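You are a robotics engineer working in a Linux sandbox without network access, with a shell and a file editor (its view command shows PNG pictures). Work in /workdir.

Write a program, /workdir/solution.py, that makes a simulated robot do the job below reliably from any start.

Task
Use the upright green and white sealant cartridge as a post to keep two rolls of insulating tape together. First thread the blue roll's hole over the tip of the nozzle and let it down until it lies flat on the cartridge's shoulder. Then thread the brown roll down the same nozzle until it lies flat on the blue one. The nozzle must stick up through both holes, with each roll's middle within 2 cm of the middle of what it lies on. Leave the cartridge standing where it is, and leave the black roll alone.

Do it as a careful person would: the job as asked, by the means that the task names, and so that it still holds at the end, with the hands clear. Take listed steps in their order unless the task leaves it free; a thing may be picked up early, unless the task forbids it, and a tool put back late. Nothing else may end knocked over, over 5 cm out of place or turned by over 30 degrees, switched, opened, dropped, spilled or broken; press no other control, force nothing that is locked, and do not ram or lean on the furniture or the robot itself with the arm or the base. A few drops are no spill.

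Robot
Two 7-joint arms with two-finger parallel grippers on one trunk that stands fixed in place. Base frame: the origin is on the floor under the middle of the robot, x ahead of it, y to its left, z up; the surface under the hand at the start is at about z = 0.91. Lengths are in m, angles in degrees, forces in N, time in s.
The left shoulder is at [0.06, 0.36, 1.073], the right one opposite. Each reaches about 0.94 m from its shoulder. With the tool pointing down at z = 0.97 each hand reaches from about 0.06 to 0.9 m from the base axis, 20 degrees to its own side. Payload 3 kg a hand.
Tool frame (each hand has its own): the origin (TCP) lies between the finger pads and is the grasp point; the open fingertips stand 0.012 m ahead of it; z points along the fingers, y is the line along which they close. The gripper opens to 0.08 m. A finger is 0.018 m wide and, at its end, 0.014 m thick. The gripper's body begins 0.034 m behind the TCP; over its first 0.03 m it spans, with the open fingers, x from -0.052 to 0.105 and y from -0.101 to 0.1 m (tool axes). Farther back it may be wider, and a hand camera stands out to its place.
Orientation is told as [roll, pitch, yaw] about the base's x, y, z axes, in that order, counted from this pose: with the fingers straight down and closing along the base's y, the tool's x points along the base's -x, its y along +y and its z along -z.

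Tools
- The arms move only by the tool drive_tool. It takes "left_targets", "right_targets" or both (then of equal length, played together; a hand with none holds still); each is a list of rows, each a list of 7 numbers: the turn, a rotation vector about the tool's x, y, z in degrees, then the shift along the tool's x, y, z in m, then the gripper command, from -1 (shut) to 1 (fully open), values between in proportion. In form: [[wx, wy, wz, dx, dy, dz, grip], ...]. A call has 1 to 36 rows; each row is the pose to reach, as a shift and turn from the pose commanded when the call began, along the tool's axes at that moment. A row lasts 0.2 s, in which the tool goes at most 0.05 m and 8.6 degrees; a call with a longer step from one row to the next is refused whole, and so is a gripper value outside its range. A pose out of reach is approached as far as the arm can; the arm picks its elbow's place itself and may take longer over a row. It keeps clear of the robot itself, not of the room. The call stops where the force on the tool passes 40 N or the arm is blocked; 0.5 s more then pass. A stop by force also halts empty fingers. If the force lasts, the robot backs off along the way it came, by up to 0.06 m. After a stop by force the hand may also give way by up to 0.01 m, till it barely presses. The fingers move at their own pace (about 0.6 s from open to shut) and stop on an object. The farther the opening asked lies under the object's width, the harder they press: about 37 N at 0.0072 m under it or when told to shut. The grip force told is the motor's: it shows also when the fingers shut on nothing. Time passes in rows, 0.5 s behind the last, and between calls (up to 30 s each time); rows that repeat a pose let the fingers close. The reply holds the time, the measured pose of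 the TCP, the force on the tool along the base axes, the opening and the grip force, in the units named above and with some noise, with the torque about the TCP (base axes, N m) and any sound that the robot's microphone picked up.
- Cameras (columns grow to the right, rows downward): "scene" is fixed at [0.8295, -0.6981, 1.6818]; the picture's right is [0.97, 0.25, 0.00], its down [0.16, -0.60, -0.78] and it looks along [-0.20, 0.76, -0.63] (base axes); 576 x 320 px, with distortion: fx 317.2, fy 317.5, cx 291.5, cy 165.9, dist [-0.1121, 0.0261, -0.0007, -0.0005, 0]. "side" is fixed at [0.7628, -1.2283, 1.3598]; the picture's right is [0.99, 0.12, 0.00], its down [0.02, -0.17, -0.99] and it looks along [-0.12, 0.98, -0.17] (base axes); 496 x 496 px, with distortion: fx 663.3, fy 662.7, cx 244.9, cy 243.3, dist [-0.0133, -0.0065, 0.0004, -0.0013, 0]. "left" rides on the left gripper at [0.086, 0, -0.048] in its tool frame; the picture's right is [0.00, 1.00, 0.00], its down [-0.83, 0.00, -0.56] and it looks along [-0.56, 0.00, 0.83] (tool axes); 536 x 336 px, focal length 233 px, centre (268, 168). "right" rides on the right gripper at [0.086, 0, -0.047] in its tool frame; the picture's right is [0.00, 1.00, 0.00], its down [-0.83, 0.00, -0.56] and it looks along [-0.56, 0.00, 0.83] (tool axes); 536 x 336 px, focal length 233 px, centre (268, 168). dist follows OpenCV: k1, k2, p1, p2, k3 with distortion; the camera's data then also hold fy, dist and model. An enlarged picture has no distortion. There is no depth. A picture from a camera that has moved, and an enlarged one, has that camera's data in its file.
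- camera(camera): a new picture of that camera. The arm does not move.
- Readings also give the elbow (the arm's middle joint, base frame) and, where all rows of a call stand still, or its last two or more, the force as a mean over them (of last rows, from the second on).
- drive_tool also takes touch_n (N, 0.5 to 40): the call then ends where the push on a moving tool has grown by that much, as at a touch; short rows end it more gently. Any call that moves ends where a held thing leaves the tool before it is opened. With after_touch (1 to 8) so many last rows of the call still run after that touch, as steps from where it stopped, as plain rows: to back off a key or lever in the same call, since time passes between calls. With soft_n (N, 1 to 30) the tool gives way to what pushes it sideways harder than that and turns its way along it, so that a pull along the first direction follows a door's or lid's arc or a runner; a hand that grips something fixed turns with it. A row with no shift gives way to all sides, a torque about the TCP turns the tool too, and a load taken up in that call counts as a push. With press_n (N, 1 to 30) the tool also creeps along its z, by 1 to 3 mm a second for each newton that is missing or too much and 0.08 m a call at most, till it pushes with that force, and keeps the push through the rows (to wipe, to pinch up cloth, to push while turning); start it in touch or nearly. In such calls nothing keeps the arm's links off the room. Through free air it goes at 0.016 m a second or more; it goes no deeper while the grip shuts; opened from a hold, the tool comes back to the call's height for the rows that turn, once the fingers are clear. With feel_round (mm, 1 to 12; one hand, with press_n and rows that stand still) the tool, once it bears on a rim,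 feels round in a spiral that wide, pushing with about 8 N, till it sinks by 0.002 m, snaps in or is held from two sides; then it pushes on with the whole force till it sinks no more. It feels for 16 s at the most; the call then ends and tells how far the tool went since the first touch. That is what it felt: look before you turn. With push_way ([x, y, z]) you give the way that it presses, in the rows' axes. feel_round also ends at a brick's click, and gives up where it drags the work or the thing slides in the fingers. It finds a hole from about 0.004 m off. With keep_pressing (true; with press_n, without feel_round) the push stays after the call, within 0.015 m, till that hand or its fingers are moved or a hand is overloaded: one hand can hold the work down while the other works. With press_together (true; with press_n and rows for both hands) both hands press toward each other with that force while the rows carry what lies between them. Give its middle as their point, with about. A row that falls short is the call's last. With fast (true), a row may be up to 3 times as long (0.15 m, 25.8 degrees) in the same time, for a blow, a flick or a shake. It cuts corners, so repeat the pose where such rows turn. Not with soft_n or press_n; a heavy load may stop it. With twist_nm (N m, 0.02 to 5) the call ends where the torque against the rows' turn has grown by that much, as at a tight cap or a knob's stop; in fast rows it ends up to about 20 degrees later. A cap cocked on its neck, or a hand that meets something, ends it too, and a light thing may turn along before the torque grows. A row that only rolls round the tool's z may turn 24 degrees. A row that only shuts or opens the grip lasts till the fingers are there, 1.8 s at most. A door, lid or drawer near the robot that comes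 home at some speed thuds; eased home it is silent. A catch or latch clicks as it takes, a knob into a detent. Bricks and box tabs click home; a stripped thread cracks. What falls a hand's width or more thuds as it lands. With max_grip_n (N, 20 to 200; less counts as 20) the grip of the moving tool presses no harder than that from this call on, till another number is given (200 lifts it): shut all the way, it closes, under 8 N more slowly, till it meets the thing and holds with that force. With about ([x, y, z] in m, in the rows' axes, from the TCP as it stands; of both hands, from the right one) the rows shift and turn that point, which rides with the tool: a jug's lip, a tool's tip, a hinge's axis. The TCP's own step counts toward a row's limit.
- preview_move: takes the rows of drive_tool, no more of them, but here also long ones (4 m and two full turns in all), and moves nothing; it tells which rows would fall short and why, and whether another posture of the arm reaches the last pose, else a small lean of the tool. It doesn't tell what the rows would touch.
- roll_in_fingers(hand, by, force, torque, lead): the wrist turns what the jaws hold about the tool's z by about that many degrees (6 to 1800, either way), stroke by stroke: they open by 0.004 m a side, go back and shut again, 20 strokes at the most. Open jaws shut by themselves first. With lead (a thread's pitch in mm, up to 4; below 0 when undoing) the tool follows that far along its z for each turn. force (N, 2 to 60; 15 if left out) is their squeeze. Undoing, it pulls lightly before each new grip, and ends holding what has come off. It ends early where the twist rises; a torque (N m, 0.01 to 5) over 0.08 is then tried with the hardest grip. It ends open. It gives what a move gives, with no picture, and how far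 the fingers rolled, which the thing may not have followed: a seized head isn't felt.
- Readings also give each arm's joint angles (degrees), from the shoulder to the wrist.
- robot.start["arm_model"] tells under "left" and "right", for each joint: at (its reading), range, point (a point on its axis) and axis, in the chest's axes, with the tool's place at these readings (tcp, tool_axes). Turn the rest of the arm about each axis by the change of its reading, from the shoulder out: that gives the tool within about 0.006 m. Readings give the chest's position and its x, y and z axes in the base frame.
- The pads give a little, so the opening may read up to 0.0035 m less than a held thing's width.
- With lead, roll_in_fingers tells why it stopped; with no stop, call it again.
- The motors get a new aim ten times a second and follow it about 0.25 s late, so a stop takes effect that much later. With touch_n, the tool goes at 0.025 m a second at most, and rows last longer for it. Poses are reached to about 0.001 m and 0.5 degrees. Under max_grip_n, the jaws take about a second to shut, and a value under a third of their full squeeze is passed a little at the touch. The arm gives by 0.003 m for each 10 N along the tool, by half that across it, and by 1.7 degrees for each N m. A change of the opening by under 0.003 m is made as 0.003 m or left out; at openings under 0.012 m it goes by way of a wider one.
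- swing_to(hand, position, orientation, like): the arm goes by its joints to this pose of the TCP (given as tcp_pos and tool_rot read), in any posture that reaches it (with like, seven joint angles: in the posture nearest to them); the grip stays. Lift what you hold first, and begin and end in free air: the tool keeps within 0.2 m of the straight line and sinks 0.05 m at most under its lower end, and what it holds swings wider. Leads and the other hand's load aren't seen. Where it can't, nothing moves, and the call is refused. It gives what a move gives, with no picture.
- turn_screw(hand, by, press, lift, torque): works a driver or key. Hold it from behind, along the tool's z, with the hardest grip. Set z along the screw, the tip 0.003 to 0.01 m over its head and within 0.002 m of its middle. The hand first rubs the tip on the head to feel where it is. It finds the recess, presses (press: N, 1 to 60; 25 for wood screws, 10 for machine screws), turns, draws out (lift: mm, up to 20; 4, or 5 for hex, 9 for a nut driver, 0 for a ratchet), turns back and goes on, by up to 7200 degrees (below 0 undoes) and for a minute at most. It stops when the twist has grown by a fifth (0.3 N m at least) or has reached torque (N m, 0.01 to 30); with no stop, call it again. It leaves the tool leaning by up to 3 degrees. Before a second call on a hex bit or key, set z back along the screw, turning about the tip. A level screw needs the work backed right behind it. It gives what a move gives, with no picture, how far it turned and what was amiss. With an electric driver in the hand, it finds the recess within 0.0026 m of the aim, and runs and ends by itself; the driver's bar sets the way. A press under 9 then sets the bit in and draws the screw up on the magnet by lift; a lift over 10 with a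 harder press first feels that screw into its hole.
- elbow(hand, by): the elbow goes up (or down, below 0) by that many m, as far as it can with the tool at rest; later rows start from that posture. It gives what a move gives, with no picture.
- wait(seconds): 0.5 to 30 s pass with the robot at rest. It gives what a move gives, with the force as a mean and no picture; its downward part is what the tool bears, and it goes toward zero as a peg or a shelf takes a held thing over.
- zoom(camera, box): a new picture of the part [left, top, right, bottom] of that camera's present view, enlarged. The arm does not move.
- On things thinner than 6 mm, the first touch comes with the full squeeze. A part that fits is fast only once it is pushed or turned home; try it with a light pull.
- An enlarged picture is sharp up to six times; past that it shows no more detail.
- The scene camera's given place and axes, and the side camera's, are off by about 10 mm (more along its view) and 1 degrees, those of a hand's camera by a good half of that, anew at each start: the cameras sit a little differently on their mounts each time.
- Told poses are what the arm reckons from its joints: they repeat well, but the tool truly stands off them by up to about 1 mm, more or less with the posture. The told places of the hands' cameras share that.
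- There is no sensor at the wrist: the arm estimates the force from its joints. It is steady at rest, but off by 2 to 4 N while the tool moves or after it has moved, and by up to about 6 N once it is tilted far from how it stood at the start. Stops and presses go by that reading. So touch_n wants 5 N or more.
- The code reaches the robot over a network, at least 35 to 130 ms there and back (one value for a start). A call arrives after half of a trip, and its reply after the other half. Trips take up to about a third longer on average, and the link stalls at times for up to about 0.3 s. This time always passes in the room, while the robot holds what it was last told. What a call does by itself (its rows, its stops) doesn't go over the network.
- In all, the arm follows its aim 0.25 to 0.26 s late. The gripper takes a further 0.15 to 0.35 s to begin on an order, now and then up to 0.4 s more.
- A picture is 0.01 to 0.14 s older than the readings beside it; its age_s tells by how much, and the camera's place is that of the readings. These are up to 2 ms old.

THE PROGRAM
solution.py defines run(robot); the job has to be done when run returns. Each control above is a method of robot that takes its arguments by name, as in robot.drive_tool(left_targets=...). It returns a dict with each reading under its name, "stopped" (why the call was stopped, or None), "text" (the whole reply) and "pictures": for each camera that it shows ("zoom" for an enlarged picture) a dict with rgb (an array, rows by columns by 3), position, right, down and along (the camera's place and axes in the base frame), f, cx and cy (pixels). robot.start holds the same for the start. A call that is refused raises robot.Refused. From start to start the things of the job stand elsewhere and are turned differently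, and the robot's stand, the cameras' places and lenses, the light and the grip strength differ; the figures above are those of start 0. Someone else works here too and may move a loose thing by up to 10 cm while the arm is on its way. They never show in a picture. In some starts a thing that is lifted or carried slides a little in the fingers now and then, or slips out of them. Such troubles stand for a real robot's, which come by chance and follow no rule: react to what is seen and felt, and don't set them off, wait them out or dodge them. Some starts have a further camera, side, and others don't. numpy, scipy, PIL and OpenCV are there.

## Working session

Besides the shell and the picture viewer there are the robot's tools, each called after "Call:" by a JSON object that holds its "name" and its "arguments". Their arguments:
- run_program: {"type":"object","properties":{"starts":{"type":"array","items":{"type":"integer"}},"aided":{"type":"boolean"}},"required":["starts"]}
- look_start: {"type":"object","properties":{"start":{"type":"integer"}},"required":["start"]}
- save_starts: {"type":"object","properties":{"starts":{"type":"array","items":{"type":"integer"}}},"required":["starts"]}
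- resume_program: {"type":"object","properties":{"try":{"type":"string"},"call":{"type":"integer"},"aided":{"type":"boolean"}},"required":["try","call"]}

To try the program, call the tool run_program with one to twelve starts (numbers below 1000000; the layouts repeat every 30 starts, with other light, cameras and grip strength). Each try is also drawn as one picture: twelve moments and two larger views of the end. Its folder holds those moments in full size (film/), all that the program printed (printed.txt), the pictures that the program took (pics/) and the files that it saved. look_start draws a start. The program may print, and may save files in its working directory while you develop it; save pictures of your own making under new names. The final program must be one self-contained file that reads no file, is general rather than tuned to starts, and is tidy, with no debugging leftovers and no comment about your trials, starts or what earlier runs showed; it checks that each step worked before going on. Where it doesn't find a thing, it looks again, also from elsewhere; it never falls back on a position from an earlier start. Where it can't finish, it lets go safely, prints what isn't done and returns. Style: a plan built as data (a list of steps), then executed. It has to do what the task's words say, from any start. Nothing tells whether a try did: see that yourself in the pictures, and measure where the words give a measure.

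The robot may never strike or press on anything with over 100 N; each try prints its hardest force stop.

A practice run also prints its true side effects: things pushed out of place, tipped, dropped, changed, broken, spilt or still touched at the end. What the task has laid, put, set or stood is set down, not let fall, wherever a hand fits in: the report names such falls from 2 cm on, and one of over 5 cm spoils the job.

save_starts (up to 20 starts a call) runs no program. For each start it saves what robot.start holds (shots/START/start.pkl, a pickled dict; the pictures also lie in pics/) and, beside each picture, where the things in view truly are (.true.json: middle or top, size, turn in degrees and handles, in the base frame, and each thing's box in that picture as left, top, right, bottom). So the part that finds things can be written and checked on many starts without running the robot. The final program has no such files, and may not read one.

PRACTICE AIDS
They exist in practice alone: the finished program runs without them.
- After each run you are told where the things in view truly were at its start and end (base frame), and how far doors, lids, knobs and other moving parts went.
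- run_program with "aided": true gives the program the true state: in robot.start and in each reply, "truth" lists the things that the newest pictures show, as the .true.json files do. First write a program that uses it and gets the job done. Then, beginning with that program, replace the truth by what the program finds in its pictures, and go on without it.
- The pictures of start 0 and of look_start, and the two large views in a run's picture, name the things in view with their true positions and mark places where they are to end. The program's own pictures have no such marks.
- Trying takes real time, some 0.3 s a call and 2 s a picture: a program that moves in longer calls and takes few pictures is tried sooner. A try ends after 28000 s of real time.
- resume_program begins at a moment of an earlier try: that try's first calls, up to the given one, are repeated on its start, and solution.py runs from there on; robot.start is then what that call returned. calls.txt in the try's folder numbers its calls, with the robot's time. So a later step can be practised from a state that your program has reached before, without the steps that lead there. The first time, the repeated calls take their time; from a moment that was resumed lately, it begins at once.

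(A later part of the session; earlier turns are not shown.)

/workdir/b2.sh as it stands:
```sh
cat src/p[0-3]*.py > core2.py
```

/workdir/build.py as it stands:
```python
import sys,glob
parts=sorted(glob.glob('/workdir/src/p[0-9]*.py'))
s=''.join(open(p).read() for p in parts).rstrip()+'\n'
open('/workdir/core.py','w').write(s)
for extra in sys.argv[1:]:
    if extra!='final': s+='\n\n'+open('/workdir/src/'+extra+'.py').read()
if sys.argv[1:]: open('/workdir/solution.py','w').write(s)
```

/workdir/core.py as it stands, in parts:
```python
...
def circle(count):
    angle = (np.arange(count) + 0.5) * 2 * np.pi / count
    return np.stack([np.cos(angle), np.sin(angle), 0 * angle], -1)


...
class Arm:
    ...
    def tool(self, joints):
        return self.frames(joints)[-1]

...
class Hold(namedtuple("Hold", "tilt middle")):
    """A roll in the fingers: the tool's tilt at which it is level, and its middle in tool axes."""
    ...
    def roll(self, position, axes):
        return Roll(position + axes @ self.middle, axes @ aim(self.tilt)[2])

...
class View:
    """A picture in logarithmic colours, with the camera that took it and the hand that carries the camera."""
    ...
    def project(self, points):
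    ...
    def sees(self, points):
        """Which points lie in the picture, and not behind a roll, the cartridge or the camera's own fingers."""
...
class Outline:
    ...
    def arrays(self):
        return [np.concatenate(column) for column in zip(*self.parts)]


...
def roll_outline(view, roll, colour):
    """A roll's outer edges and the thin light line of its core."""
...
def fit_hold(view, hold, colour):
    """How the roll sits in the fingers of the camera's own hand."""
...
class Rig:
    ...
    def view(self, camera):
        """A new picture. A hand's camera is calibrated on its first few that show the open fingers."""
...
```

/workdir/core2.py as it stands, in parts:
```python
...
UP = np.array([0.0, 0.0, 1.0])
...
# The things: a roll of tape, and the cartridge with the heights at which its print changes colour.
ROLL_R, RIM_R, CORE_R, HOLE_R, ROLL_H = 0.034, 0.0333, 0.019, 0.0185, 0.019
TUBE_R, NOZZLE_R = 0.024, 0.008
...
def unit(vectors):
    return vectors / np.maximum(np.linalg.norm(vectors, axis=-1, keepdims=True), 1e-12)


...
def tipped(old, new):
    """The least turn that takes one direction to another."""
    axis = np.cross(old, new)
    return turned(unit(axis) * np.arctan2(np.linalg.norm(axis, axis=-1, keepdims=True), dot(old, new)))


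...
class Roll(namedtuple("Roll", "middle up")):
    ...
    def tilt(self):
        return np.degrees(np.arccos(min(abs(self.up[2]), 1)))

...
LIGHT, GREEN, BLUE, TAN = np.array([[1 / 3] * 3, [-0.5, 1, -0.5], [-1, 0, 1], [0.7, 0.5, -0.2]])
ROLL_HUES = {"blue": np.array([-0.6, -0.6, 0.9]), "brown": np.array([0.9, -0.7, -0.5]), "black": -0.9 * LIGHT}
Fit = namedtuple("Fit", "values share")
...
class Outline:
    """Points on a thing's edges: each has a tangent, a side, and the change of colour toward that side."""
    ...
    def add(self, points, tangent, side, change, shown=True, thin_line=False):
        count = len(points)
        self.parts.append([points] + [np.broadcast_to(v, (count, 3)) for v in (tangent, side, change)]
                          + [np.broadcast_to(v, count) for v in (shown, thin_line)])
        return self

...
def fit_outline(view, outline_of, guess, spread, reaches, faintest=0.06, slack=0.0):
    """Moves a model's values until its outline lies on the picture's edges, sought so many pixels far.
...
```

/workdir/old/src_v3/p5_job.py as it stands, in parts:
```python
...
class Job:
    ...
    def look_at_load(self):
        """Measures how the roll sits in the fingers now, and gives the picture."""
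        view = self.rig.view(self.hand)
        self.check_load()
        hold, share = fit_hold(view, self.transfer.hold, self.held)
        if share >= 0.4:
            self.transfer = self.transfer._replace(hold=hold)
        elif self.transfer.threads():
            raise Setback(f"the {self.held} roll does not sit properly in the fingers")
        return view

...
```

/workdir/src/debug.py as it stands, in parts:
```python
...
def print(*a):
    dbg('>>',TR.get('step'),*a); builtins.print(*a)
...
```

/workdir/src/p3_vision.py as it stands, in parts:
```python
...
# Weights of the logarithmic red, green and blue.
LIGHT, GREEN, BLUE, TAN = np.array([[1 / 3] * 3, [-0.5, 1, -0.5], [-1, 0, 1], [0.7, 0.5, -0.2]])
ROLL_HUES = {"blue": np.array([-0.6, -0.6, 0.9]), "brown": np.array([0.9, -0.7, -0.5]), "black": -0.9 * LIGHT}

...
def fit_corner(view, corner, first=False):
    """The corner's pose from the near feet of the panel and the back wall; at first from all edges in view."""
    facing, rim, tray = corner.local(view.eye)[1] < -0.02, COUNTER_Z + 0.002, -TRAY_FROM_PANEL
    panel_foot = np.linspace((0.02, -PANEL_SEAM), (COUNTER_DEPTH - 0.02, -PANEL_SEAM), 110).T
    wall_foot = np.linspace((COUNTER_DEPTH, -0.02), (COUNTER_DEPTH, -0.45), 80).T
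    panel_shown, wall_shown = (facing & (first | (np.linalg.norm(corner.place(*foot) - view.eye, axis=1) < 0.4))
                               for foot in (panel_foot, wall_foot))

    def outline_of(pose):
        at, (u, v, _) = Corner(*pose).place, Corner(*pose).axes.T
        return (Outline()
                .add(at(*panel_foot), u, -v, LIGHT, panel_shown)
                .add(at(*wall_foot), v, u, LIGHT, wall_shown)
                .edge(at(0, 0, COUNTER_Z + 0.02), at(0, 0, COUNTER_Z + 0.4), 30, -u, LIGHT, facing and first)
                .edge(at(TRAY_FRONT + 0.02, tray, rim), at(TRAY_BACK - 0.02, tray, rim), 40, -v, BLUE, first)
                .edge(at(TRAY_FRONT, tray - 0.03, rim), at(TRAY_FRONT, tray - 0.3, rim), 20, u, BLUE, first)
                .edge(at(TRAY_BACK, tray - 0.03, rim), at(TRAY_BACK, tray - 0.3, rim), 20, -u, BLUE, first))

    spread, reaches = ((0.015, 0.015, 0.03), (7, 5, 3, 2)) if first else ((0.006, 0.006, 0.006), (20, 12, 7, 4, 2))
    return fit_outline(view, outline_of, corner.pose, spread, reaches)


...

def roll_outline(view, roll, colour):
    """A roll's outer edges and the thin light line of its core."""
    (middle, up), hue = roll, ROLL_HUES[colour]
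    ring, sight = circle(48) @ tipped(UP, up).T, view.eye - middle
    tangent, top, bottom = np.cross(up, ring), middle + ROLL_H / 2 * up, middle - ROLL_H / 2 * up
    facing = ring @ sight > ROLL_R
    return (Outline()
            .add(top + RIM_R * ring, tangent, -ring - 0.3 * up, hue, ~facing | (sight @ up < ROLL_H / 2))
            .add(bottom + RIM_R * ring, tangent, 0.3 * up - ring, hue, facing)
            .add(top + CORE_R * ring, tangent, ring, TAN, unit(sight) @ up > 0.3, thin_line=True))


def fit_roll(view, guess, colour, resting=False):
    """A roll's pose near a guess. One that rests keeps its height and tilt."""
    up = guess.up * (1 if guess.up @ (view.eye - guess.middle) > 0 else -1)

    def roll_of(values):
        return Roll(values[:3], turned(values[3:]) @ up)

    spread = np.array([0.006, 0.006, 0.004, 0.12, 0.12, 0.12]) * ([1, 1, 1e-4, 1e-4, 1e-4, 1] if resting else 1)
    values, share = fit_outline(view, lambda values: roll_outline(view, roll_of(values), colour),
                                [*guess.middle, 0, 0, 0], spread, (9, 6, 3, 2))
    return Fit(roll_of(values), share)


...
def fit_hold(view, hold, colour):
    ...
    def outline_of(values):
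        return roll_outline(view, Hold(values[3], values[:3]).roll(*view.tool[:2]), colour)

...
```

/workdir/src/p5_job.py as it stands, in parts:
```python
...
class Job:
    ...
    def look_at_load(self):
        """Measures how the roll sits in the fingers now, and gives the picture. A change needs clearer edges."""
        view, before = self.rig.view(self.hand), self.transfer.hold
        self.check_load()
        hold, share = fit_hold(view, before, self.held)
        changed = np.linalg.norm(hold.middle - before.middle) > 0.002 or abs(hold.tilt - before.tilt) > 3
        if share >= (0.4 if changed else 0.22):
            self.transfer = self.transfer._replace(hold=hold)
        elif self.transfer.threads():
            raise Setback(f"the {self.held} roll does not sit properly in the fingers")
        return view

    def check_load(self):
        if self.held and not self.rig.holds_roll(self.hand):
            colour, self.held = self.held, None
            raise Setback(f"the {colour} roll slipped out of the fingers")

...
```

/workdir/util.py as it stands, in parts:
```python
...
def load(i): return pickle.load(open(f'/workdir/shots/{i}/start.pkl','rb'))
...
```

View /workdir/v/show.png

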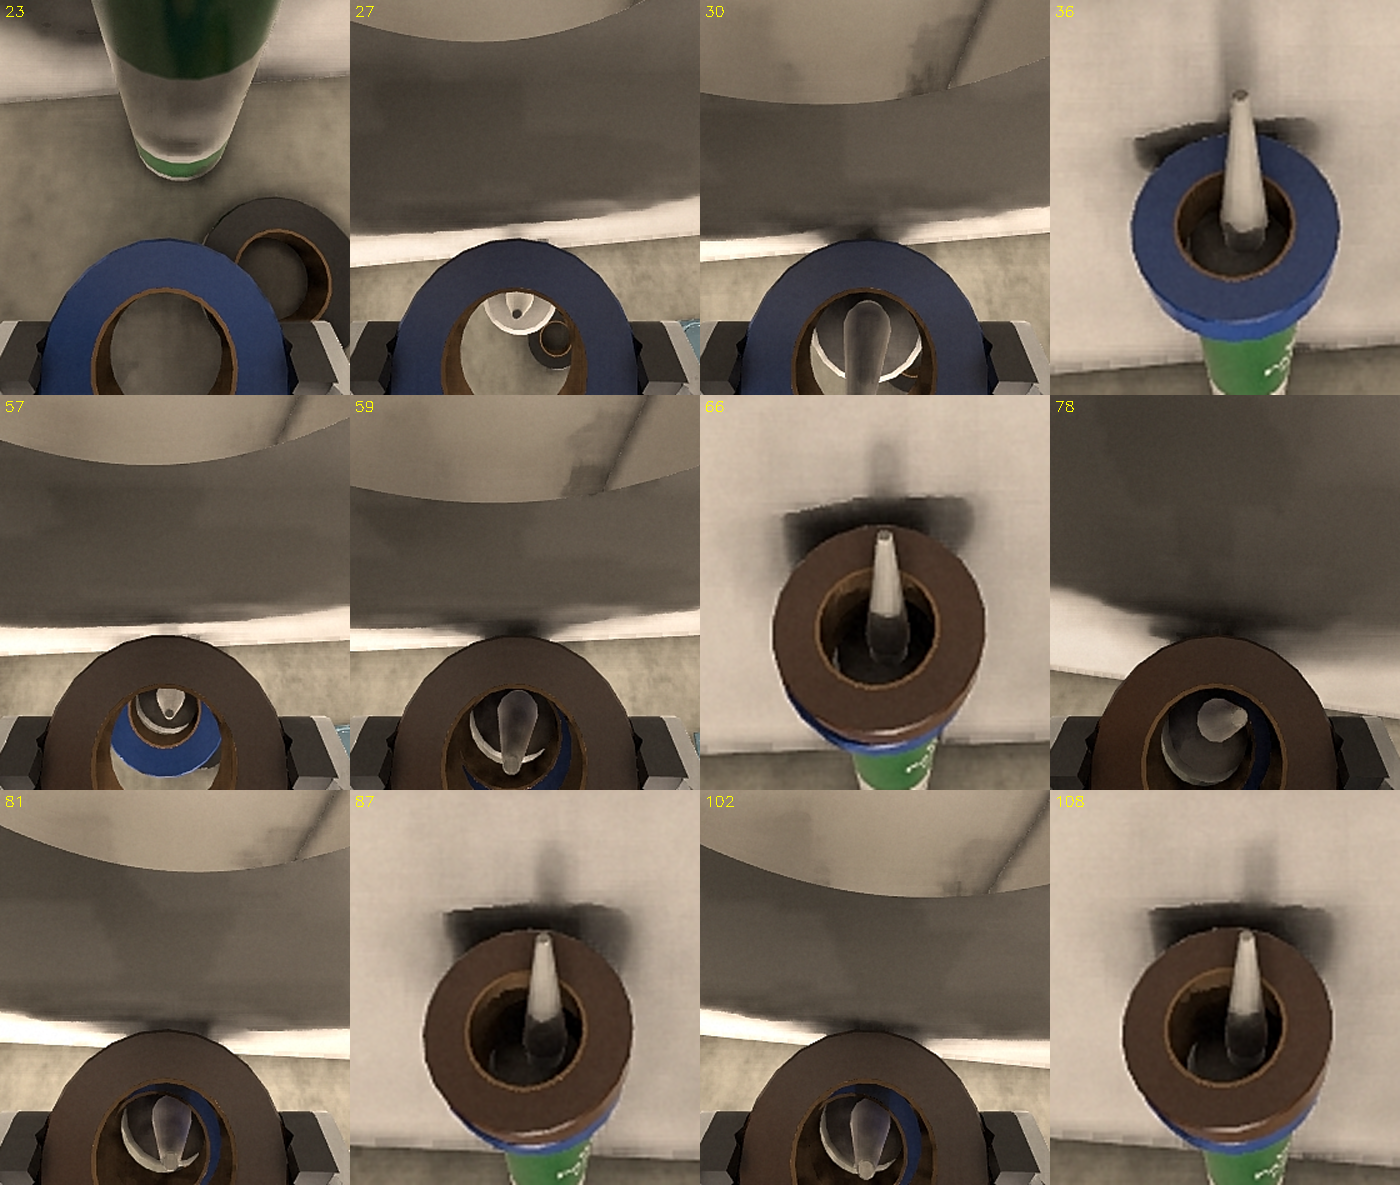

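```bash
cd /workdir && export OMP_NUM_THREADS=1 && for d in runs/02[5689]_* runs/030_*; do grep "ACCEPT" $d/debug.txt | sed "s|^|${d#runs/} |"; done | awk '{t=$NF; if (t>3) print}' ; cat > t_h2.py <<'E'
from t_fol import *
ims=[]
for d,ks in (('033_start247',None),('033_start337',[11,12])):
    L=pickle.load(open(f'runs/{d}/log.pkl','rb'))
    ks=ks or [k for k,e in enumerate(L) if e['step']=='thread' and e['tool'] and e['tool'][0][2]>1.15][:2]
    for k in ks:
        e=L[k]; v=View(e['picture'],e['tool'],e['mount']); h0=Hold(*e['hold']); f=fit_hold(v,h0,e['held']); print(d,k,h0.tilt,f.values.tilt,f.share)
        im=cv2.resize(e['picture']['rgb'][...,::-1],None,fx=3.2,fy=3.2,interpolation=cv2.INTER_CUBIC).copy()
        for h,c in ((h0,(0,255,0)),(f.values,(0,0,255))):
            P,_,_,_,sh,_=roll_outline(v,h.roll(*v.tool[:2]),e['held']).arrays(); P=P[sh&v.sees(P)]
            for p in v.project(P): cv2.circle(im,tuple(((p+.5)*3.2).astype(int)),2,c,-1)
        ims.append(im[-560:,480:1240])
cv2.imwrite('v/show.png',np.vstack([np.hstack(ims[:2]),np.hstack(ims[2:])]))
E
python3 t_h2.py
```

```text
025_start202 ACCEPT? blue [-4.5 -9.7  0.9] tilt 7.3
026_start212 ACCEPT? brown [-0.6 -8.5 -1.7] tilt 3.2
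026_start221 ACCEPT? blue [ -1.  -10.    1.6] tilt 9.9
029_start307 ACCEPT? blue [-4.5 -7.7 -1.3] tilt 11.2
033_start247 9 49.60837385849906 38.58144278888982 0.3875
033_start247 28 50.00248134955824 37.038219410959584 0.2839506172839506
033_start337 11 48.853272356712004 43.558898212908424 0.7454545454545455
033_start337 12 43.558898212908424 46.48568160734568 0.9107142857142857
```

View /workdir/v/show.png

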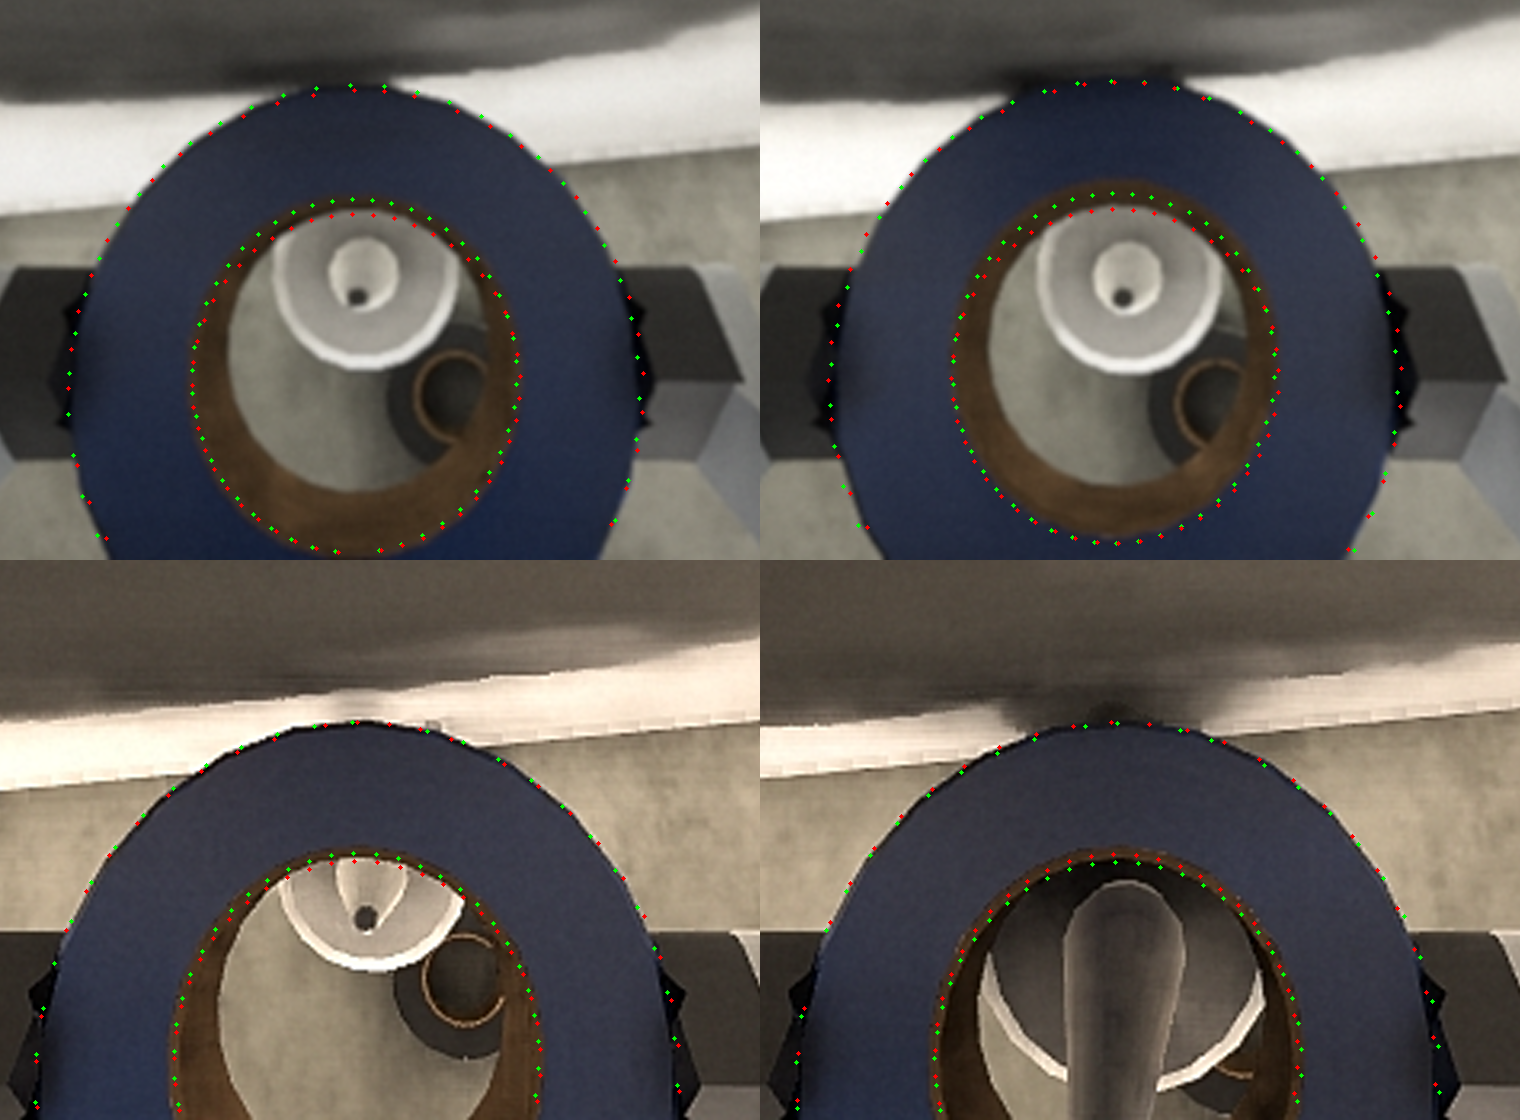

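```bash
cd /workdir && export OMP_NUM_THREADS=1 && cat > t_h3.py <<'E'
from t_fol import *
import core2
def outline2(view,roll,colour,R,W,thin):
    (middle, up), hue = roll, ROLL_HUES[colour]
    ring, sight = circle(48) @ tipped(UP, up).T, view.eye - middle
    tangent, top, bottom = np.cross(up, ring), middle + ROLL_H / 2 * up, middle - ROLL_H / 2 * up
    facing = ring @ sight > ROLL_R
    o=(Outline().add(top + RIM_R * ring, tangent, -ring - 0.3 * up, hue, ~facing | (sight @ up < ROLL_H / 2))
            .add(bottom + RIM_R * ring, tangent, 0.3 * up - ring, hue, facing))
    return o.add(top + R * ring, tangent, -ring, np.array(W), unit(sight) @ up > 0.3, thin_line=thin)
def fit(view,hold,colour,*a):
    f=lambda values: outline2(view, Hold(values[3], values[:3]).roll(*view.tool[:2]), colour,*a)
    values, share = fit_outline(view, f, [*hold.middle, hold.tilt], (0.004, 0.001, 0.004, 5), (14, 8, 4, 2))
    return Fit(Hold(values[3], values[:3]), share)
V=[(.019,TAN,True)]+[(R,W,False) for W in ([.6,.4,-1],[.7,.5,-.9]) for R in (.0193,.0196,.0199)]
rows=[]
for d in sorted(glob.glob('runs/02[2-4]_*')+glob.glob('runs/027_*')+glob.glob('runs/033_*')):
    try: L=pickle.load(open(d+'/log.pkl','rb'))
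    except: continue
    for k,e in enumerate(L):
        if e['held'] and e['tool'] and e['truth'] and abs(e['tool'][2]-.0665)<.003:
            v=View(e['picture'],e['tool'],e['mount']); h0=Hold(*e['hold']); m=h0.roll(*v.tool[:2]).middle
            T=min((t for t in e['truth'] if 'roll of ins' in t['name']),key=lambda t:np.linalg.norm(t['centre']-m),default=None)
            if T is None or np.linalg.norm(T['centre']-m)>.012: continue
            r=[]
            for a in V:
                f=fit(v,h0,e['held'],*a); ro=f.values.roll(*v.tool[:2]); fw=unit(v.tool[1][:,2]*[1,1,0]); er=(ro.middle-T['centre'])*1000
                r.append([f.share,er@fw,er@np.cross(UP,fw),er[2],ro.tilt()-T['tilt'],f.values.tilt])
            rows.append((d[5:],k,e['held'],e['step'],h0.tilt,np.array(r)))
pickle.dump(rows,open('/tmp/h3.pkl','wb'))
np.set_printoptions(precision=2)
for c in ('blue','brown'):
    R=np.array([r[5] for r in rows if r[2]==c and r[4]>30]); print(c,len(R))
    for i,a in enumerate(V): print('  ',a,'share',np.percentile(R[:,i,0],[0,5,50]),'mean',R[:,i,1:5].mean(0),'sd',R[:,i,1:5].std(0),'max',abs(R[:,i,1:5]).max(0))
E
python3 t_h3.py
```

```text
blue 120
   (0.019, array([ 0.7,  0.5, -0.2]), True) share [0.28 0.66 0.89] mean [-0.    0.09  0.22  0.19] sd [0.41 0.48 0.72 2.05] max [1.15 1.46 2.86 8.82]
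   (0.0193, [0.6, 0.4, -1], False) share [0.76 0.82 0.9 ] mean [-0.34  0.1   1.54  2.27] sd [0.4  0.48 0.62 1.91] max [1.64 1.51 2.65 5.16]
   (0.0196, [0.6, 0.4, -1], False) share [0.82 0.85 0.93] mean [-0.11  0.11  0.48 -0.1 ] sd [0.4  0.48 0.6  1.06] max [1.21 1.47 1.67 2.86]
   (0.0199, [0.6, 0.4, -1], False) share [0.77 0.81 0.9 ] mean [ 0.1   0.1  -0.29  1.14] sd [0.41 0.48 0.62 1.75] max [1.22 1.49 2.16 5.12]
   (0.0193, [0.7, 0.5, -0.9], False) share [0.73 0.82 0.9 ] mean [-0.34  0.1   1.6   2.36] sd [0.4  0.48 0.64 2.01] max [1.64 1.51 2.79 5.31]
   (0.0196, [0.7, 0.5, -0.9], False) share [0.82 0.86 0.92] mean [-0.12  0.11  0.54 -0.  ] sd [0.4  0.48 0.6  1.1 ] max [1.22 1.47 1.75 2.81]
   (0.0199, [0.7, 0.5, -0.9], False) share [0.8  0.83 0.91] mean [ 0.09  0.11 -0.24  0.97] sd [0.4  0.48 0.61 1.74] max [1.21 1.48 2.13 4.96]
brown 103
   (0.019, array([ 0.7,  0.5, -0.2]), True) share [0.47 0.77 0.89] mean [ 0.02  0.15  0.37 -0.05] sd [0.4  0.4  0.58 0.98] max [0.93 1.51 1.63 2.27]
   (0.0193, [0.6, 0.4, -1], False) share [0.42 0.49 0.67] mean [-0.26  0.07  1.8   4.18] sd [0.45 0.46 1.14 2.81] max [ 1.26  1.58  4.43 14.36]
   (0.0196, [0.6, 0.4, -1], False) share [0.5  0.57 0.77] mean [-0.25  0.13  1.49  2.93] sd [0.43 0.42 0.82 2.63] max [ 1.1   1.53  3.03 12.5 ]
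   (0.0199, [0.6, 0.4, -1], False) share [0.52 0.65 0.83] mean [-0.12  0.19  0.88  1.08] sd [0.43 0.41 0.68 1.98] max [ 1.15  1.49  2.36 10.83]
   (0.0193, [0.7, 0.5, -0.9], False) share [0.52 0.7  0.87] mean [-0.36  0.15  2.13  4.12] sd [0.43 0.41 0.69 2.44] max [ 1.33  1.53  3.71 11.57]
   (0.0196, [0.7, 0.5, -0.9], False) share [0.64 0.8  0.9 ] mean [-0.16  0.16  1.04  1.35] sd [0.42 0.4  0.61 1.61] max [1.13 1.51 2.35 8.7 ]
   (0.0199, [0.7, 0.5, -0.9], False) share [0.8  0.83 0.92] mean [0.07 0.18 0.19 0.38] sd [0.42 0.4  0.58 1.26] max [0.94 1.47 1.9  3.26]
```

```bash
cd /workdir && export OMP_NUM_THREADS=1 && sed -i 's/^V=.*/V=[(R,W,False) for W in ([.7,.5,-.9],[.7,.5,-.7]) for R in (.0197,.0198)]/' t_h3.py && python3 t_h3.py
```

```text
blue 120
   (0.0197, [0.7, 0.5, -0.9], False) share [0.82 0.85 0.93] mean [-0.05  0.11  0.25 -0.18] sd [0.4  0.47 0.59 1.28] max [1.12 1.46 1.72 3.28]
   (0.0198, [0.7, 0.5, -0.9], False) share [0.8  0.85 0.92] mean [ 0.01  0.11 -0.    0.21] sd [0.41 0.47 0.59 1.59] max [1.14 1.48 1.92 3.56]
   (0.0197, [0.7, 0.5, -0.7], False) share [0.82 0.85 0.93] mean [-0.06  0.11  0.29 -0.18] sd [0.4  0.47 0.6  1.25] max [1.13 1.46 1.7  3.2 ]
   (0.0198, [0.7, 0.5, -0.7], False) share [0.8  0.85 0.92] mean [0.01 0.11 0.04 0.14] sd [0.4  0.47 0.59 1.56] max [1.13 1.48 1.9  3.37]
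brown 103
   (0.0197, [0.7, 0.5, -0.9], False) share [0.77 0.83 0.92] mean [-0.07  0.17  0.69  0.48] sd [0.42 0.4  0.6  1.11] max [1.05 1.49 1.96 2.98]
   (0.0198, [0.7, 0.5, -0.9], False) share [0.82 0.83 0.92] mean [0.   0.17 0.41 0.16] sd [0.41 0.4  0.59 1.01] max [0.99 1.5  1.61 2.08]
   (0.0197, [0.7, 0.5, -0.7], False) share [0.79 0.83 0.93] mean [-0.    0.16  0.45  0.12] sd [0.41 0.4  0.58 1.03] max [0.98 1.49 1.5  2.29]
   (0.0198, [0.7, 0.5, -0.7], False) share [0.79 0.84 0.93] mean [0.06 0.16 0.2  0.37] sd [0.41 0.4  0.58 1.25] max [0.94 1.48 1.7  3.29]
```

```bash
cd /workdir && export OMP_NUM_THREADS=1 && cp core2.py core_old.py && python3 - <<'E'
p='src/p3_vision.py'; s=open(p).read()
old=s[s.index("def roll_outline"):s.index("def fit_roll")]
new='''def roll_outline(view, roll, colour, held=False):
    """A roll's outer edges and its core: a thin light line from afar, a change of colour when it is held."""
    (middle, up), hue = roll, ROLL_HUES[colour]
    ring, sight = circle(48) @ tipped(UP, up).T, view.eye - middle
    tangent, top, bottom = np.cross(up, ring), middle + ROLL_H / 2 * up, middle - ROLL_H / 2 * up
    facing = ring @ sight > ROLL_R
    core_radius, core_hue = (TAPE_INNER_R, CARDBOARD) if held else (CORE_R, TAN)
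    return (Outline()
            .add(top + RIM_R * ring, tangent, -ring - 0.3 * up, hue, ~facing | (sight @ up < ROLL_H / 2))
            .add(bottom + RIM_R * ring, tangent, 0.3 * up - ring, hue, facing)
            .add(top + core_radius * ring, tangent, -ring, core_hue, unit(sight) @ up > 0.3, thin_line=not held))


'''
s=s.replace(old,new)
s=s.replace("roll(*view.tool[:2]), colour)","roll(*view.tool[:2]), colour, held=True)")
s=s.replace('''LIGHT, GREEN, BLUE, TAN = np.array([[1 / 3] * 3, [-0.5, 1, -0.5], [-1, 0, 1], [0.7, 0.5, -0.2]])
''','''LIGHT, GREEN, BLUE = np.array([[1 / 3] * 3, [-0.5, 1, -0.5], [-1, 0, 1]])
TAN, CARDBOARD = np.array([[0.7, 0.5, -0.2], [0.7, 0.5, -0.7]])
''')
open(p,'w').write(s)
p='src/p0_head.py'; s=open(p).read()
s=s.replace("ROLL_R, RIM_R, CORE_R, HOLE_R, ROLL_H = 0.034, 0.0333, 0.019, 0.0185, 0.019","ROLL_R, RIM_R, TAPE_INNER_R, CORE_R, HOLE_R, ROLL_H = 0.034, 0.0333, 0.0197, 0.019, 0.0185, 0.019")
open(p,'w').write(s)
E
sh b2.sh; cat > t_h4.py <<'E'
from t_fol import *
import core_old
rows=[]
for d in sorted(glob.glob('runs/02[0-9]_*')+glob.glob('runs/03[03]_*')):
    try: L=pickle.load(open(d+'/log.pkl','rb'))
    except: continue
    for k,e in enumerate(L):
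        if e['held'] and e['tool'] and abs(e['tool'][2]-.0665)<.004:
            v=View(e['picture'],e['tool'],e['mount']); h0=Hold(*e['hold'])
            a=core_old.fit_hold(v,h0,e['held']); b=fit_hold(v,h0,e['held'])
            rows.append((b.share,a.share,h0.tilt,a.values.tilt,b.values.tilt,np.linalg.norm(a.values.middle-h0.middle)*1000,np.linalg.norm(b.values.middle-h0.middle)*1000,d[5:],k,e['step'],e['held']))
print(len(rows))
for r in sorted(rows)[:26]: print('new %.2f old %.2f | tilt %.1f old %.1f new %.1f | moved old %.1f new %.1f'%r[:7],*r[7:])
print()
for r in sorted(rows,key=lambda r:-r[6])[:12]: print('new %.2f old %.2f | tilt %.1f old %.1f new %.1f | moved old %.1f new %.1f'%r[:7],*r[7:])
E
python3 t_h4.py
```

```text
1031
new 0.07 old 0.10 | tilt 42.0 old 42.2 new 42.3 | moved old 4.4 new 3.7 029_start306 69 carry blue
new 0.12 old 0.06 | tilt 52.0 old 51.8 new 51.4 | moved old 0.5 new 1.1 028_start251 6 carry blue
new 0.14 old 0.13 | tilt 52.0 old 51.8 new 51.0 | moved old 4.9 new 5.4 028_start227 7 carry blue
new 0.15 old 0.12 | tilt 47.0 old 46.7 new 46.0 | moved old 2.9 new 4.1 029_start306 32 carry blue
new 0.46 old 0.46 | tilt -33.8 old -32.5 new -32.5 | moved old 1.3 new 1.3 022_start79 8 set_down blue
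new 0.48 old 0.48 | tilt -33.0 old -33.8 new -33.8 | moved old 2.0 new 2.0 022_start79 7 carry blue
new 0.48 old 0.48 | tilt -33.0 old -33.2 new -33.2 | moved old 1.0 new 1.0 024_start96 7 carry blue
new 0.48 old 0.48 | tilt -33.2 old -34.0 new -34.0 | moved old 0.8 new 0.8 024_start96 8 set_down blue
new 0.52 old 0.52 | tilt -33.0 old -33.1 new -33.1 | moved old 1.8 new 1.8 022_start49 7 carry blue
new 0.55 old 0.55 | tilt -33.1 old -33.0 new -33.0 | moved old 0.1 new 0.1 022_start49 8 set_down blue
new 0.64 old 0.64 | tilt 50.7 old 43.0 new 43.7 | moved old 25.2 new 24.9 029_start308 7 thread blue
new 0.66 old 0.36 | tilt 52.0 old 56.2 new 48.9 | moved old 23.2 new 27.7 020_start15 7 carry blue
new 0.72 old 0.75 | tilt -0.6 old -1.0 new 0.2 | moved old 0.7 new 0.9 025_start202 23 set_down brown
new 0.73 old 0.51 | tilt 0.0 old -0.7 new -0.5 | moved old 0.6 new 0.7 025_start211 16 carry brown
new 0.74 old 0.47 | tilt -0.7 old -0.9 new -0.5 | moved old 0.3 new 0.2 025_start211 17 set_down brown
new 0.74 old 0.74 | tilt 52.0 old 51.5 new 51.1 | moved old 0.9 new 0.9 029_start307 16 carry blue
new 0.77 old 0.84 | tilt 0.0 old 0.7 new 1.4 | moved old 0.7 new 0.8 022_start22 22 carry brown
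new 0.79 old 0.76 | tilt 52.7 old 51.8 new 52.1 | moved old 0.3 new 0.3 033_start307 19 set_down brown
new 0.79 old 0.79 | tilt -14.0 old -13.7 new -13.7 | moved old 1.2 new 1.2 021_start19 13 carry blue
new 0.79 old 0.73 | tilt 50.8 old 50.5 new 51.3 | moved old 0.3 new 0.3 028_start247 86 set_down brown
new 0.79 old 0.75 | tilt 44.3 old 43.5 new 44.1 | moved old 0.1 new 0.1 028_start224 18 set_down brown
new 0.81 old 0.84 | tilt 50.9 old 50.8 new 51.2 | moved old 0.8 new 0.9 028_start247 29 thread brown
new 0.81 old 0.78 | tilt 45.8 old 45.7 new 46.7 | moved old 0.2 new 0.3 030_start323 18 thread brown
new 0.81 old 0.83 | tilt 45.7 old 46.0 new 46.7 | moved old 0.2 new 0.3 030_start323 19 set_down brown
new 0.81 old 0.75 | tilt 53.4 old 52.5 new 52.5 | moved old 0.2 new 0.3 029_start307 26 set_down brown
new 0.81 old 0.85 | tilt 51.3 old 50.0 new 50.2 | moved old 0.2 new 0.2 028_start226 18 thread blue

new 0.66 old 0.36 | tilt 52.0 old 56.2 new 48.9 | moved old 23.2 new 27.7 020_start15 7 carry blue
new 0.64 old 0.64 | tilt 50.7 old 43.0 new 43.7 | moved old 25.2 new 24.9 029_start308 7 thread blue
new 0.97 old 0.96 | tilt 52.0 old 50.0 new 52.2 | moved old 16.1 new 15.6 030_start315 7 carry blue
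new 0.87 old 0.89 | tilt 50.9 old 51.8 new 52.9 | moved old 11.3 new 11.0 021_start18 26 set_down brown
new 0.95 old 0.95 | tilt 51.4 old 50.8 new 51.5 | moved old 8.5 new 8.2 022_start27 14 thread blue
new 0.98 old 0.89 | tilt 57.0 old 62.2 new 62.8 | moved old 8.1 new 7.7 024_start58 43 thread brown
new 0.14 old 0.13 | tilt 52.0 old 51.8 new 51.0 | moved old 4.9 new 5.4 028_start227 7 carry blue
new 0.99 old 0.93 | tilt 52.0 old 52.0 new 52.7 | moved old 5.1 new 5.0 021_start19 30 carry blue
new 0.99 old 0.97 | tilt 55.1 old 55.7 new 55.6 | moved old 5.0 new 5.0 022_start28 44 thread brown
new 0.15 old 0.12 | tilt 47.0 old 46.7 new 46.0 | moved old 2.9 new 4.1 029_start306 32 carry blue
new 0.96 old 0.96 | tilt 50.2 old 51.4 new 50.9 | moved old 4.0 new 4.1 021_start21 9 thread blue
new 0.07 old 0.10 | tilt 42.0 old 42.2 new 42.3 | moved old 4.4 new 3.7 029_start306 69 carry blue
```

```bash
cd /workdir && python3 - <<'E'
p='src/p5_job.py'; s=open(p).read()
old=s[s.index('        """Measures how the roll sits in the fingers now, and gives the picture. A change'):s.index("            self.transfer = self.transfer._replace(hold=hold)")]
new='''        """Measures how the roll sits in the fingers now, and gives the picture."""
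        view = self.rig.view(self.hand)
        self.check_load()
        hold, share = fit_hold(view, self.transfer.hold, self.held)
        if share >= 0.4:
'''
s=s.replace(old,new); open(p,'w').write(s)
import glob,re,collections
G=collections.defaultdict(list)
for d in sorted(glob.glob('runs/02[5-9]_*')+glob.glob('runs/03[03]_*')):
    n=int(d.split('start')[1]); step=None
    if n%30 not in (7,2,22,11,8,12): continue
    for l in open(d+'/debug.txt'):
        if l.startswith(' pic'): step=l.split()[2]
        m=re.search(r'corner ([\d.]+).*gaps \[\s*([-\d.]+)\s+([-\d.]+)',l)
        if m and step=='thread' and float(m[1])>=.5: G[n%30,n].append(min(float(m[2]),float(m[3])))
for k in sorted(G): print(k,G[k][:6])
E
```

```text
(2, 212) [30.4, 30.2]
(2, 242) [32.0, 32.0]
(2, 302) [31.7, 31.7]
(7, 217) [32.2, 32.9]
(7, 247) [32.5, 33.0, 33.2, 33.3, 32.4, 32.6]
(7, 307) [34.5, 30.8, 30.8, 30.7]
(7, 337) [30.7, 30.8]
(8, 218) [40.2, 40.2, 40.2, 40.1]
(8, 308) [38.4, 38.4, 38.4]
(11, 221) [35.4, 35.4, 35.3, 35.3]
(11, 251) [36.2, 36.1]
(11, 311) [35.1, 35.1]
(12, 222) [34.6, 34.7]
(12, 312) [35.1, 34.9, 35.0]
(22, 202) [31.4, 31.3]
(22, 322) [32.1, 32.0]
```

```bash
cd /workdir && sed -i 's/PANEL_SEAM/SEAM/g' src/p0_head.py src/p3_vision.py && sed -i 's/wall_foot = np.linspace((COUNTER_DEPTH, -0.02), (COUNTER_DEPTH, -0.45), 80).T/wall_foot = np.linspace((COUNTER_DEPTH - SEAM, -0.02), (COUNTER_DEPTH - SEAM, -0.45), 80).T/' src/p3_vision.py && grep -n SEAM src/p*.py && sh b2.sh && python3 build.py debug
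```

```text
src/p0_head.py:21:COUNTER_Z, COUNTER_DEPTH, PANEL_THICKNESS, SEAM = 0.91, 0.605, 0.03, 0.001
src/p3_vision.py:201:    panel_foot = np.linspace((0.02, -SEAM), (COUNTER_DEPTH - 0.02, -SEAM), 110).T
src/p3_vision.py:202:    wall_foot = np.linspace((COUNTER_DEPTH - SEAM, -0.02), (COUNTER_DEPTH - SEAM, -0.45), 80).T
```

Call:
{"name": "run_program", "arguments": {"starts": [337,247,367,397,427,362,382,371,372,388], "aided": true}}

```text
start 337: the program ran to its end; ended at 73 s after 54 calls; force stops 0; side effects: none; picture: runs/034_start337/film.png
truly, at the start (base frame, m): roll of insulating tape middle [0.419, -0.05, 0.919], turned -179.0 degrees; caulk cartridge middle [0.917, -0.196, 1.051], turned 3.0 degrees; roll of insulating tape middle [0.543, -0.292, 0.919], turned 44.0 degrees
truly, at the end (base frame, m): roll of insulating tape middle [0.913, -0.195, 1.136], turned 164.0 degrees; caulk cartridge middle [0.917, -0.196, 1.051], turned 3.0 degrees; roll of insulating tape middle [0.911, -0.195, 1.155], turned 100.0 degrees; roll of insulating tape middle [0.843, -0.23, 0.919], turned -90.0 degrees
Done: both rolls lie on the cartridge, with the nozzle through their holes.

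start 247: the program ran to its end; ended at 73 s after 54 calls; force stops 0; side effects: none; picture: runs/034_start247/film.png
truly, at the start (base frame, m): roll of insulating tape middle [0.419, -0.05, 0.919], turned -179.0 degrees; caulk cartridge middle [0.917, -0.196, 1.051], turned 3.0 degrees; roll of insulating tape middle [0.543, -0.292, 0.919], turned 44.0 degrees
truly, at the end (base frame, m): roll of insulating tape middle [0.915, -0.196, 1.136], turned 156.0 degrees; caulk cartridge middle [0.917, -0.196, 1.051], turned 3.0 degrees; roll of insulating tape middle [0.916, -0.197, 1.155], turned 95.0 degrees; roll of insulating tape middle [0.843, -0.23, 0.919], turned -90.0 degrees
Done: both rolls lie on the cartridge, with the nozzle through their holes.

start 367: the program ran to its end; ended at 73 s after 54 calls; force stops 0; side effects: none; picture: runs/034_start367/film.png
truly, at the start (base frame, m): roll of insulating tape middle [0.419, -0.05, 0.919], turned -179.0 degrees; caulk cartridge middle [0.917, -0.196, 1.051], turned 3.0 degrees; roll of insulating tape middle [0.543, -0.292, 0.919], turned 44.0 degrees
truly, at the end (base frame, m): roll of insulating tape middle [0.915, -0.195, 1.136], turned 156.0 degrees; caulk cartridge middle [0.917, -0.196, 1.051], turned 3.0 degrees; roll of insulating tape middle [0.913, -0.196, 1.155], turned 101.0 degrees; roll of insulating tape middle [0.843, -0.23, 0.919], turned -90.0 degrees
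Setback: the cartridge stands elsewhere now
Done: both rolls lie on the cartridge, with the nozzle through their holes.

start 397: the program ran to its end; ended at 77 s after 56 calls; force stops 0; side effects: none; picture: runs/034_start397/film.png
truly, at the start (base frame, m): roll of insulating tape middle [0.419, -0.05, 0.919], turned -179.0 degrees; caulk cartridge middle [0.917, -0.196, 1.051], turned 3.0 degrees; roll of insulating tape middle [0.543, -0.292, 0.919], turned 44.0 degrees
truly, at the end (base frame, m): roll of insulating tape middle [0.916, -0.195, 1.136], turned 161.0 degrees; caulk cartridge middle [0.917, -0.196, 1.051], turned 3.0 degrees; roll of insulating tape middle [0.914, -0.196, 1.155], turned 100.0 degrees; roll of insulating tape middle [0.843, -0.23, 0.919], turned -90.0 degrees
Done: both rolls lie on the cartridge, with the nozzle through their holes.

start 427: the program ran to its end; ended at 76 s after 53 calls; force stops 0; side effects: none; picture: runs/034_start427/film.png
truly, at the start (base frame, m): roll of insulating tape middle [0.419, -0.05, 0.919], turned -179.0 degrees; caulk cartridge middle [0.917, -0.196, 1.051], turned 3.0 degrees; roll of insulating tape middle [0.543, -0.292, 0.919], turned 44.0 degrees
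truly, at the end (base frame, m): roll of insulating tape middle [0.915, -0.196, 1.136], turned 159.0 degrees; caulk cartridge middle [0.917, -0.196, 1.051], turned 3.0 degrees; roll of insulating tape middle [0.913, -0.197, 1.155], turned 99.0 degrees; roll of insulating tape middle [0.843, -0.23, 0.919], turned -90.0 degrees
Done: both rolls lie on the cartridge, with the nozzle through their holes.

start 362: the program ran to its end; ended at 117 s after 81 calls; force stops 0; side effects: none; picture: runs/034_start362/film.png
truly, at the start (base frame, m): roll of insulating tape middle [0.451, 0.443, 0.919], turned -70.0 degrees; caulk cartridge middle [0.359, 0.483, 1.051], turned -39.0 degrees; roll of insulating tape middle [0.246, 0.174, 0.919], turned 31.0 degrees; roll of insulating tape middle [0.446, 0.22, 0.919], turned -90.0 degrees
truly, at the end (base frame, m): roll of insulating tape middle [0.359, 0.48, 1.136], turned -65.0 degrees; caulk cartridge middle [0.359, 0.483, 1.051], turned -39.0 degrees; roll of insulating tape middle [0.359, 0.48, 1.155], turned -65.0 degrees; roll of insulating tape middle [0.446, 0.22, 0.919], turned -90.0 degrees
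Setback: the blue roll slipped out of the fingers
Setback: the blue roll slipped out of the fingers
Done: both rolls lie on the cartridge, with the nozzle through their holes.

start 382: the program ran to its end; ended at 106 s after 73 calls; force stops 0; side effects: none; picture: runs/034_start382/film.png
truly, at the start (base frame, m): roll of insulating tape middle [0.724, 0.271, 0.919], turned 118.0 degrees; caulk cartridge middle [0.82, 0.383, 1.051], turned 171.0 degrees; roll of insulating tape middle [0.628, 0.038, 0.919], turned -39.0 degrees
truly, at the end (base frame, m): roll of insulating tape middle [0.82, 0.379, 1.136], turned 108.0 degrees; caulk cartridge middle [0.82, 0.383, 1.051], turned 171.0 degrees; roll of insulating tape middle [0.82, 0.38, 1.155], turned 35.0 degrees; roll of insulating tape middle [0.873, 0.12, 0.919], turned -90.0 degrees
Done: both rolls lie on the cartridge, with the nozzle through their holes.

start 371: the program ran to its end; ended at 73 s after 54 calls; force stops 0; side effects: none; picture: runs/034_start371/film.png
truly, at the start (base frame, m): roll of insulating tape middle [0.792, 0.141, 0.919], turned 95.0 degrees; caulk cartridge middle [0.895, 0.278, 1.051], turned 143.0 degrees; roll of insulating tape middle [0.655, 0.097, 0.919], turned 127.0 degrees
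truly, at the end (base frame, m): roll of insulating tape middle [0.894, 0.275, 1.136], turned 100.0 degrees; caulk cartridge middle [0.895, 0.278, 1.051], turned 143.0 degrees; roll of insulating tape middle [0.891, 0.274, 1.155], turned 110.0 degrees; roll of insulating tape middle [0.958, 0.02, 0.919], turned -90.0 degrees
Done: both rolls lie on the cartridge, with the nozzle through their holes.

start 372: the program ran to its end; ended at 127 s after 99 calls; force stops 0; side effects: none; picture: runs/034_start372/film.png
truly, at the start (base frame, m): roll of insulating tape middle [0.636, -0.149, 0.919], turned 157.0 degrees; caulk cartridge middle [0.793, -0.255, 1.051], turned -64.0 degrees; roll of insulating tape middle [0.587, -0.277, 0.919], turned -158.0 degrees
truly, at the end (base frame, m): roll of insulating tape middle [0.793, -0.256, 1.136], turned 108.0 degrees; caulk cartridge middle [0.793, -0.255, 1.051], turned -64.0 degrees; roll of insulating tape middle [0.793, -0.256, 1.155], turned 178.0 degrees; roll of insulating tape middle [0.628, -0.458, 0.919], turned -135.0 degrees
Setback: the blue roll slipped out of the fingers
Setback: the blue roll slipped out of the fingers
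Setback: the brown roll slipped out of the fingers
Done: both rolls lie on the cartridge, with the nozzle through their holes.

start 388: the program ran to its end; ended at 101 s after 81 calls; force stops 0; side effects: none; picture: runs/034_start388/film.png
truly, at the start (base frame, m): roll of insulating tape middle [0.777, 0.014, 0.919], turned 62.0 degrees; caulk cartridge middle [0.925, 0.027, 1.051], turned 83.0 degrees; roll of insulating tape middle [0.703, -0.133, 0.919], turned -119.0 degrees
truly, at the end (base frame, m): roll of insulating tape middle [0.921, 0.029, 1.136], turned 35.0 degrees; caulk cartridge middle [0.925, 0.027, 1.051], turned 83.0 degrees; roll of insulating tape middle [0.926, 0.027, 1.155], turned -121.0 degrees; roll of insulating tape middle [0.887, -0.08, 0.919], turned -90.0 degrees
Setback: the blue roll slipped out of the fingers
Setback: the brown roll slipped out of the fingers
Done: both rolls lie on the cartridge, with the nozzle through their holes.
```

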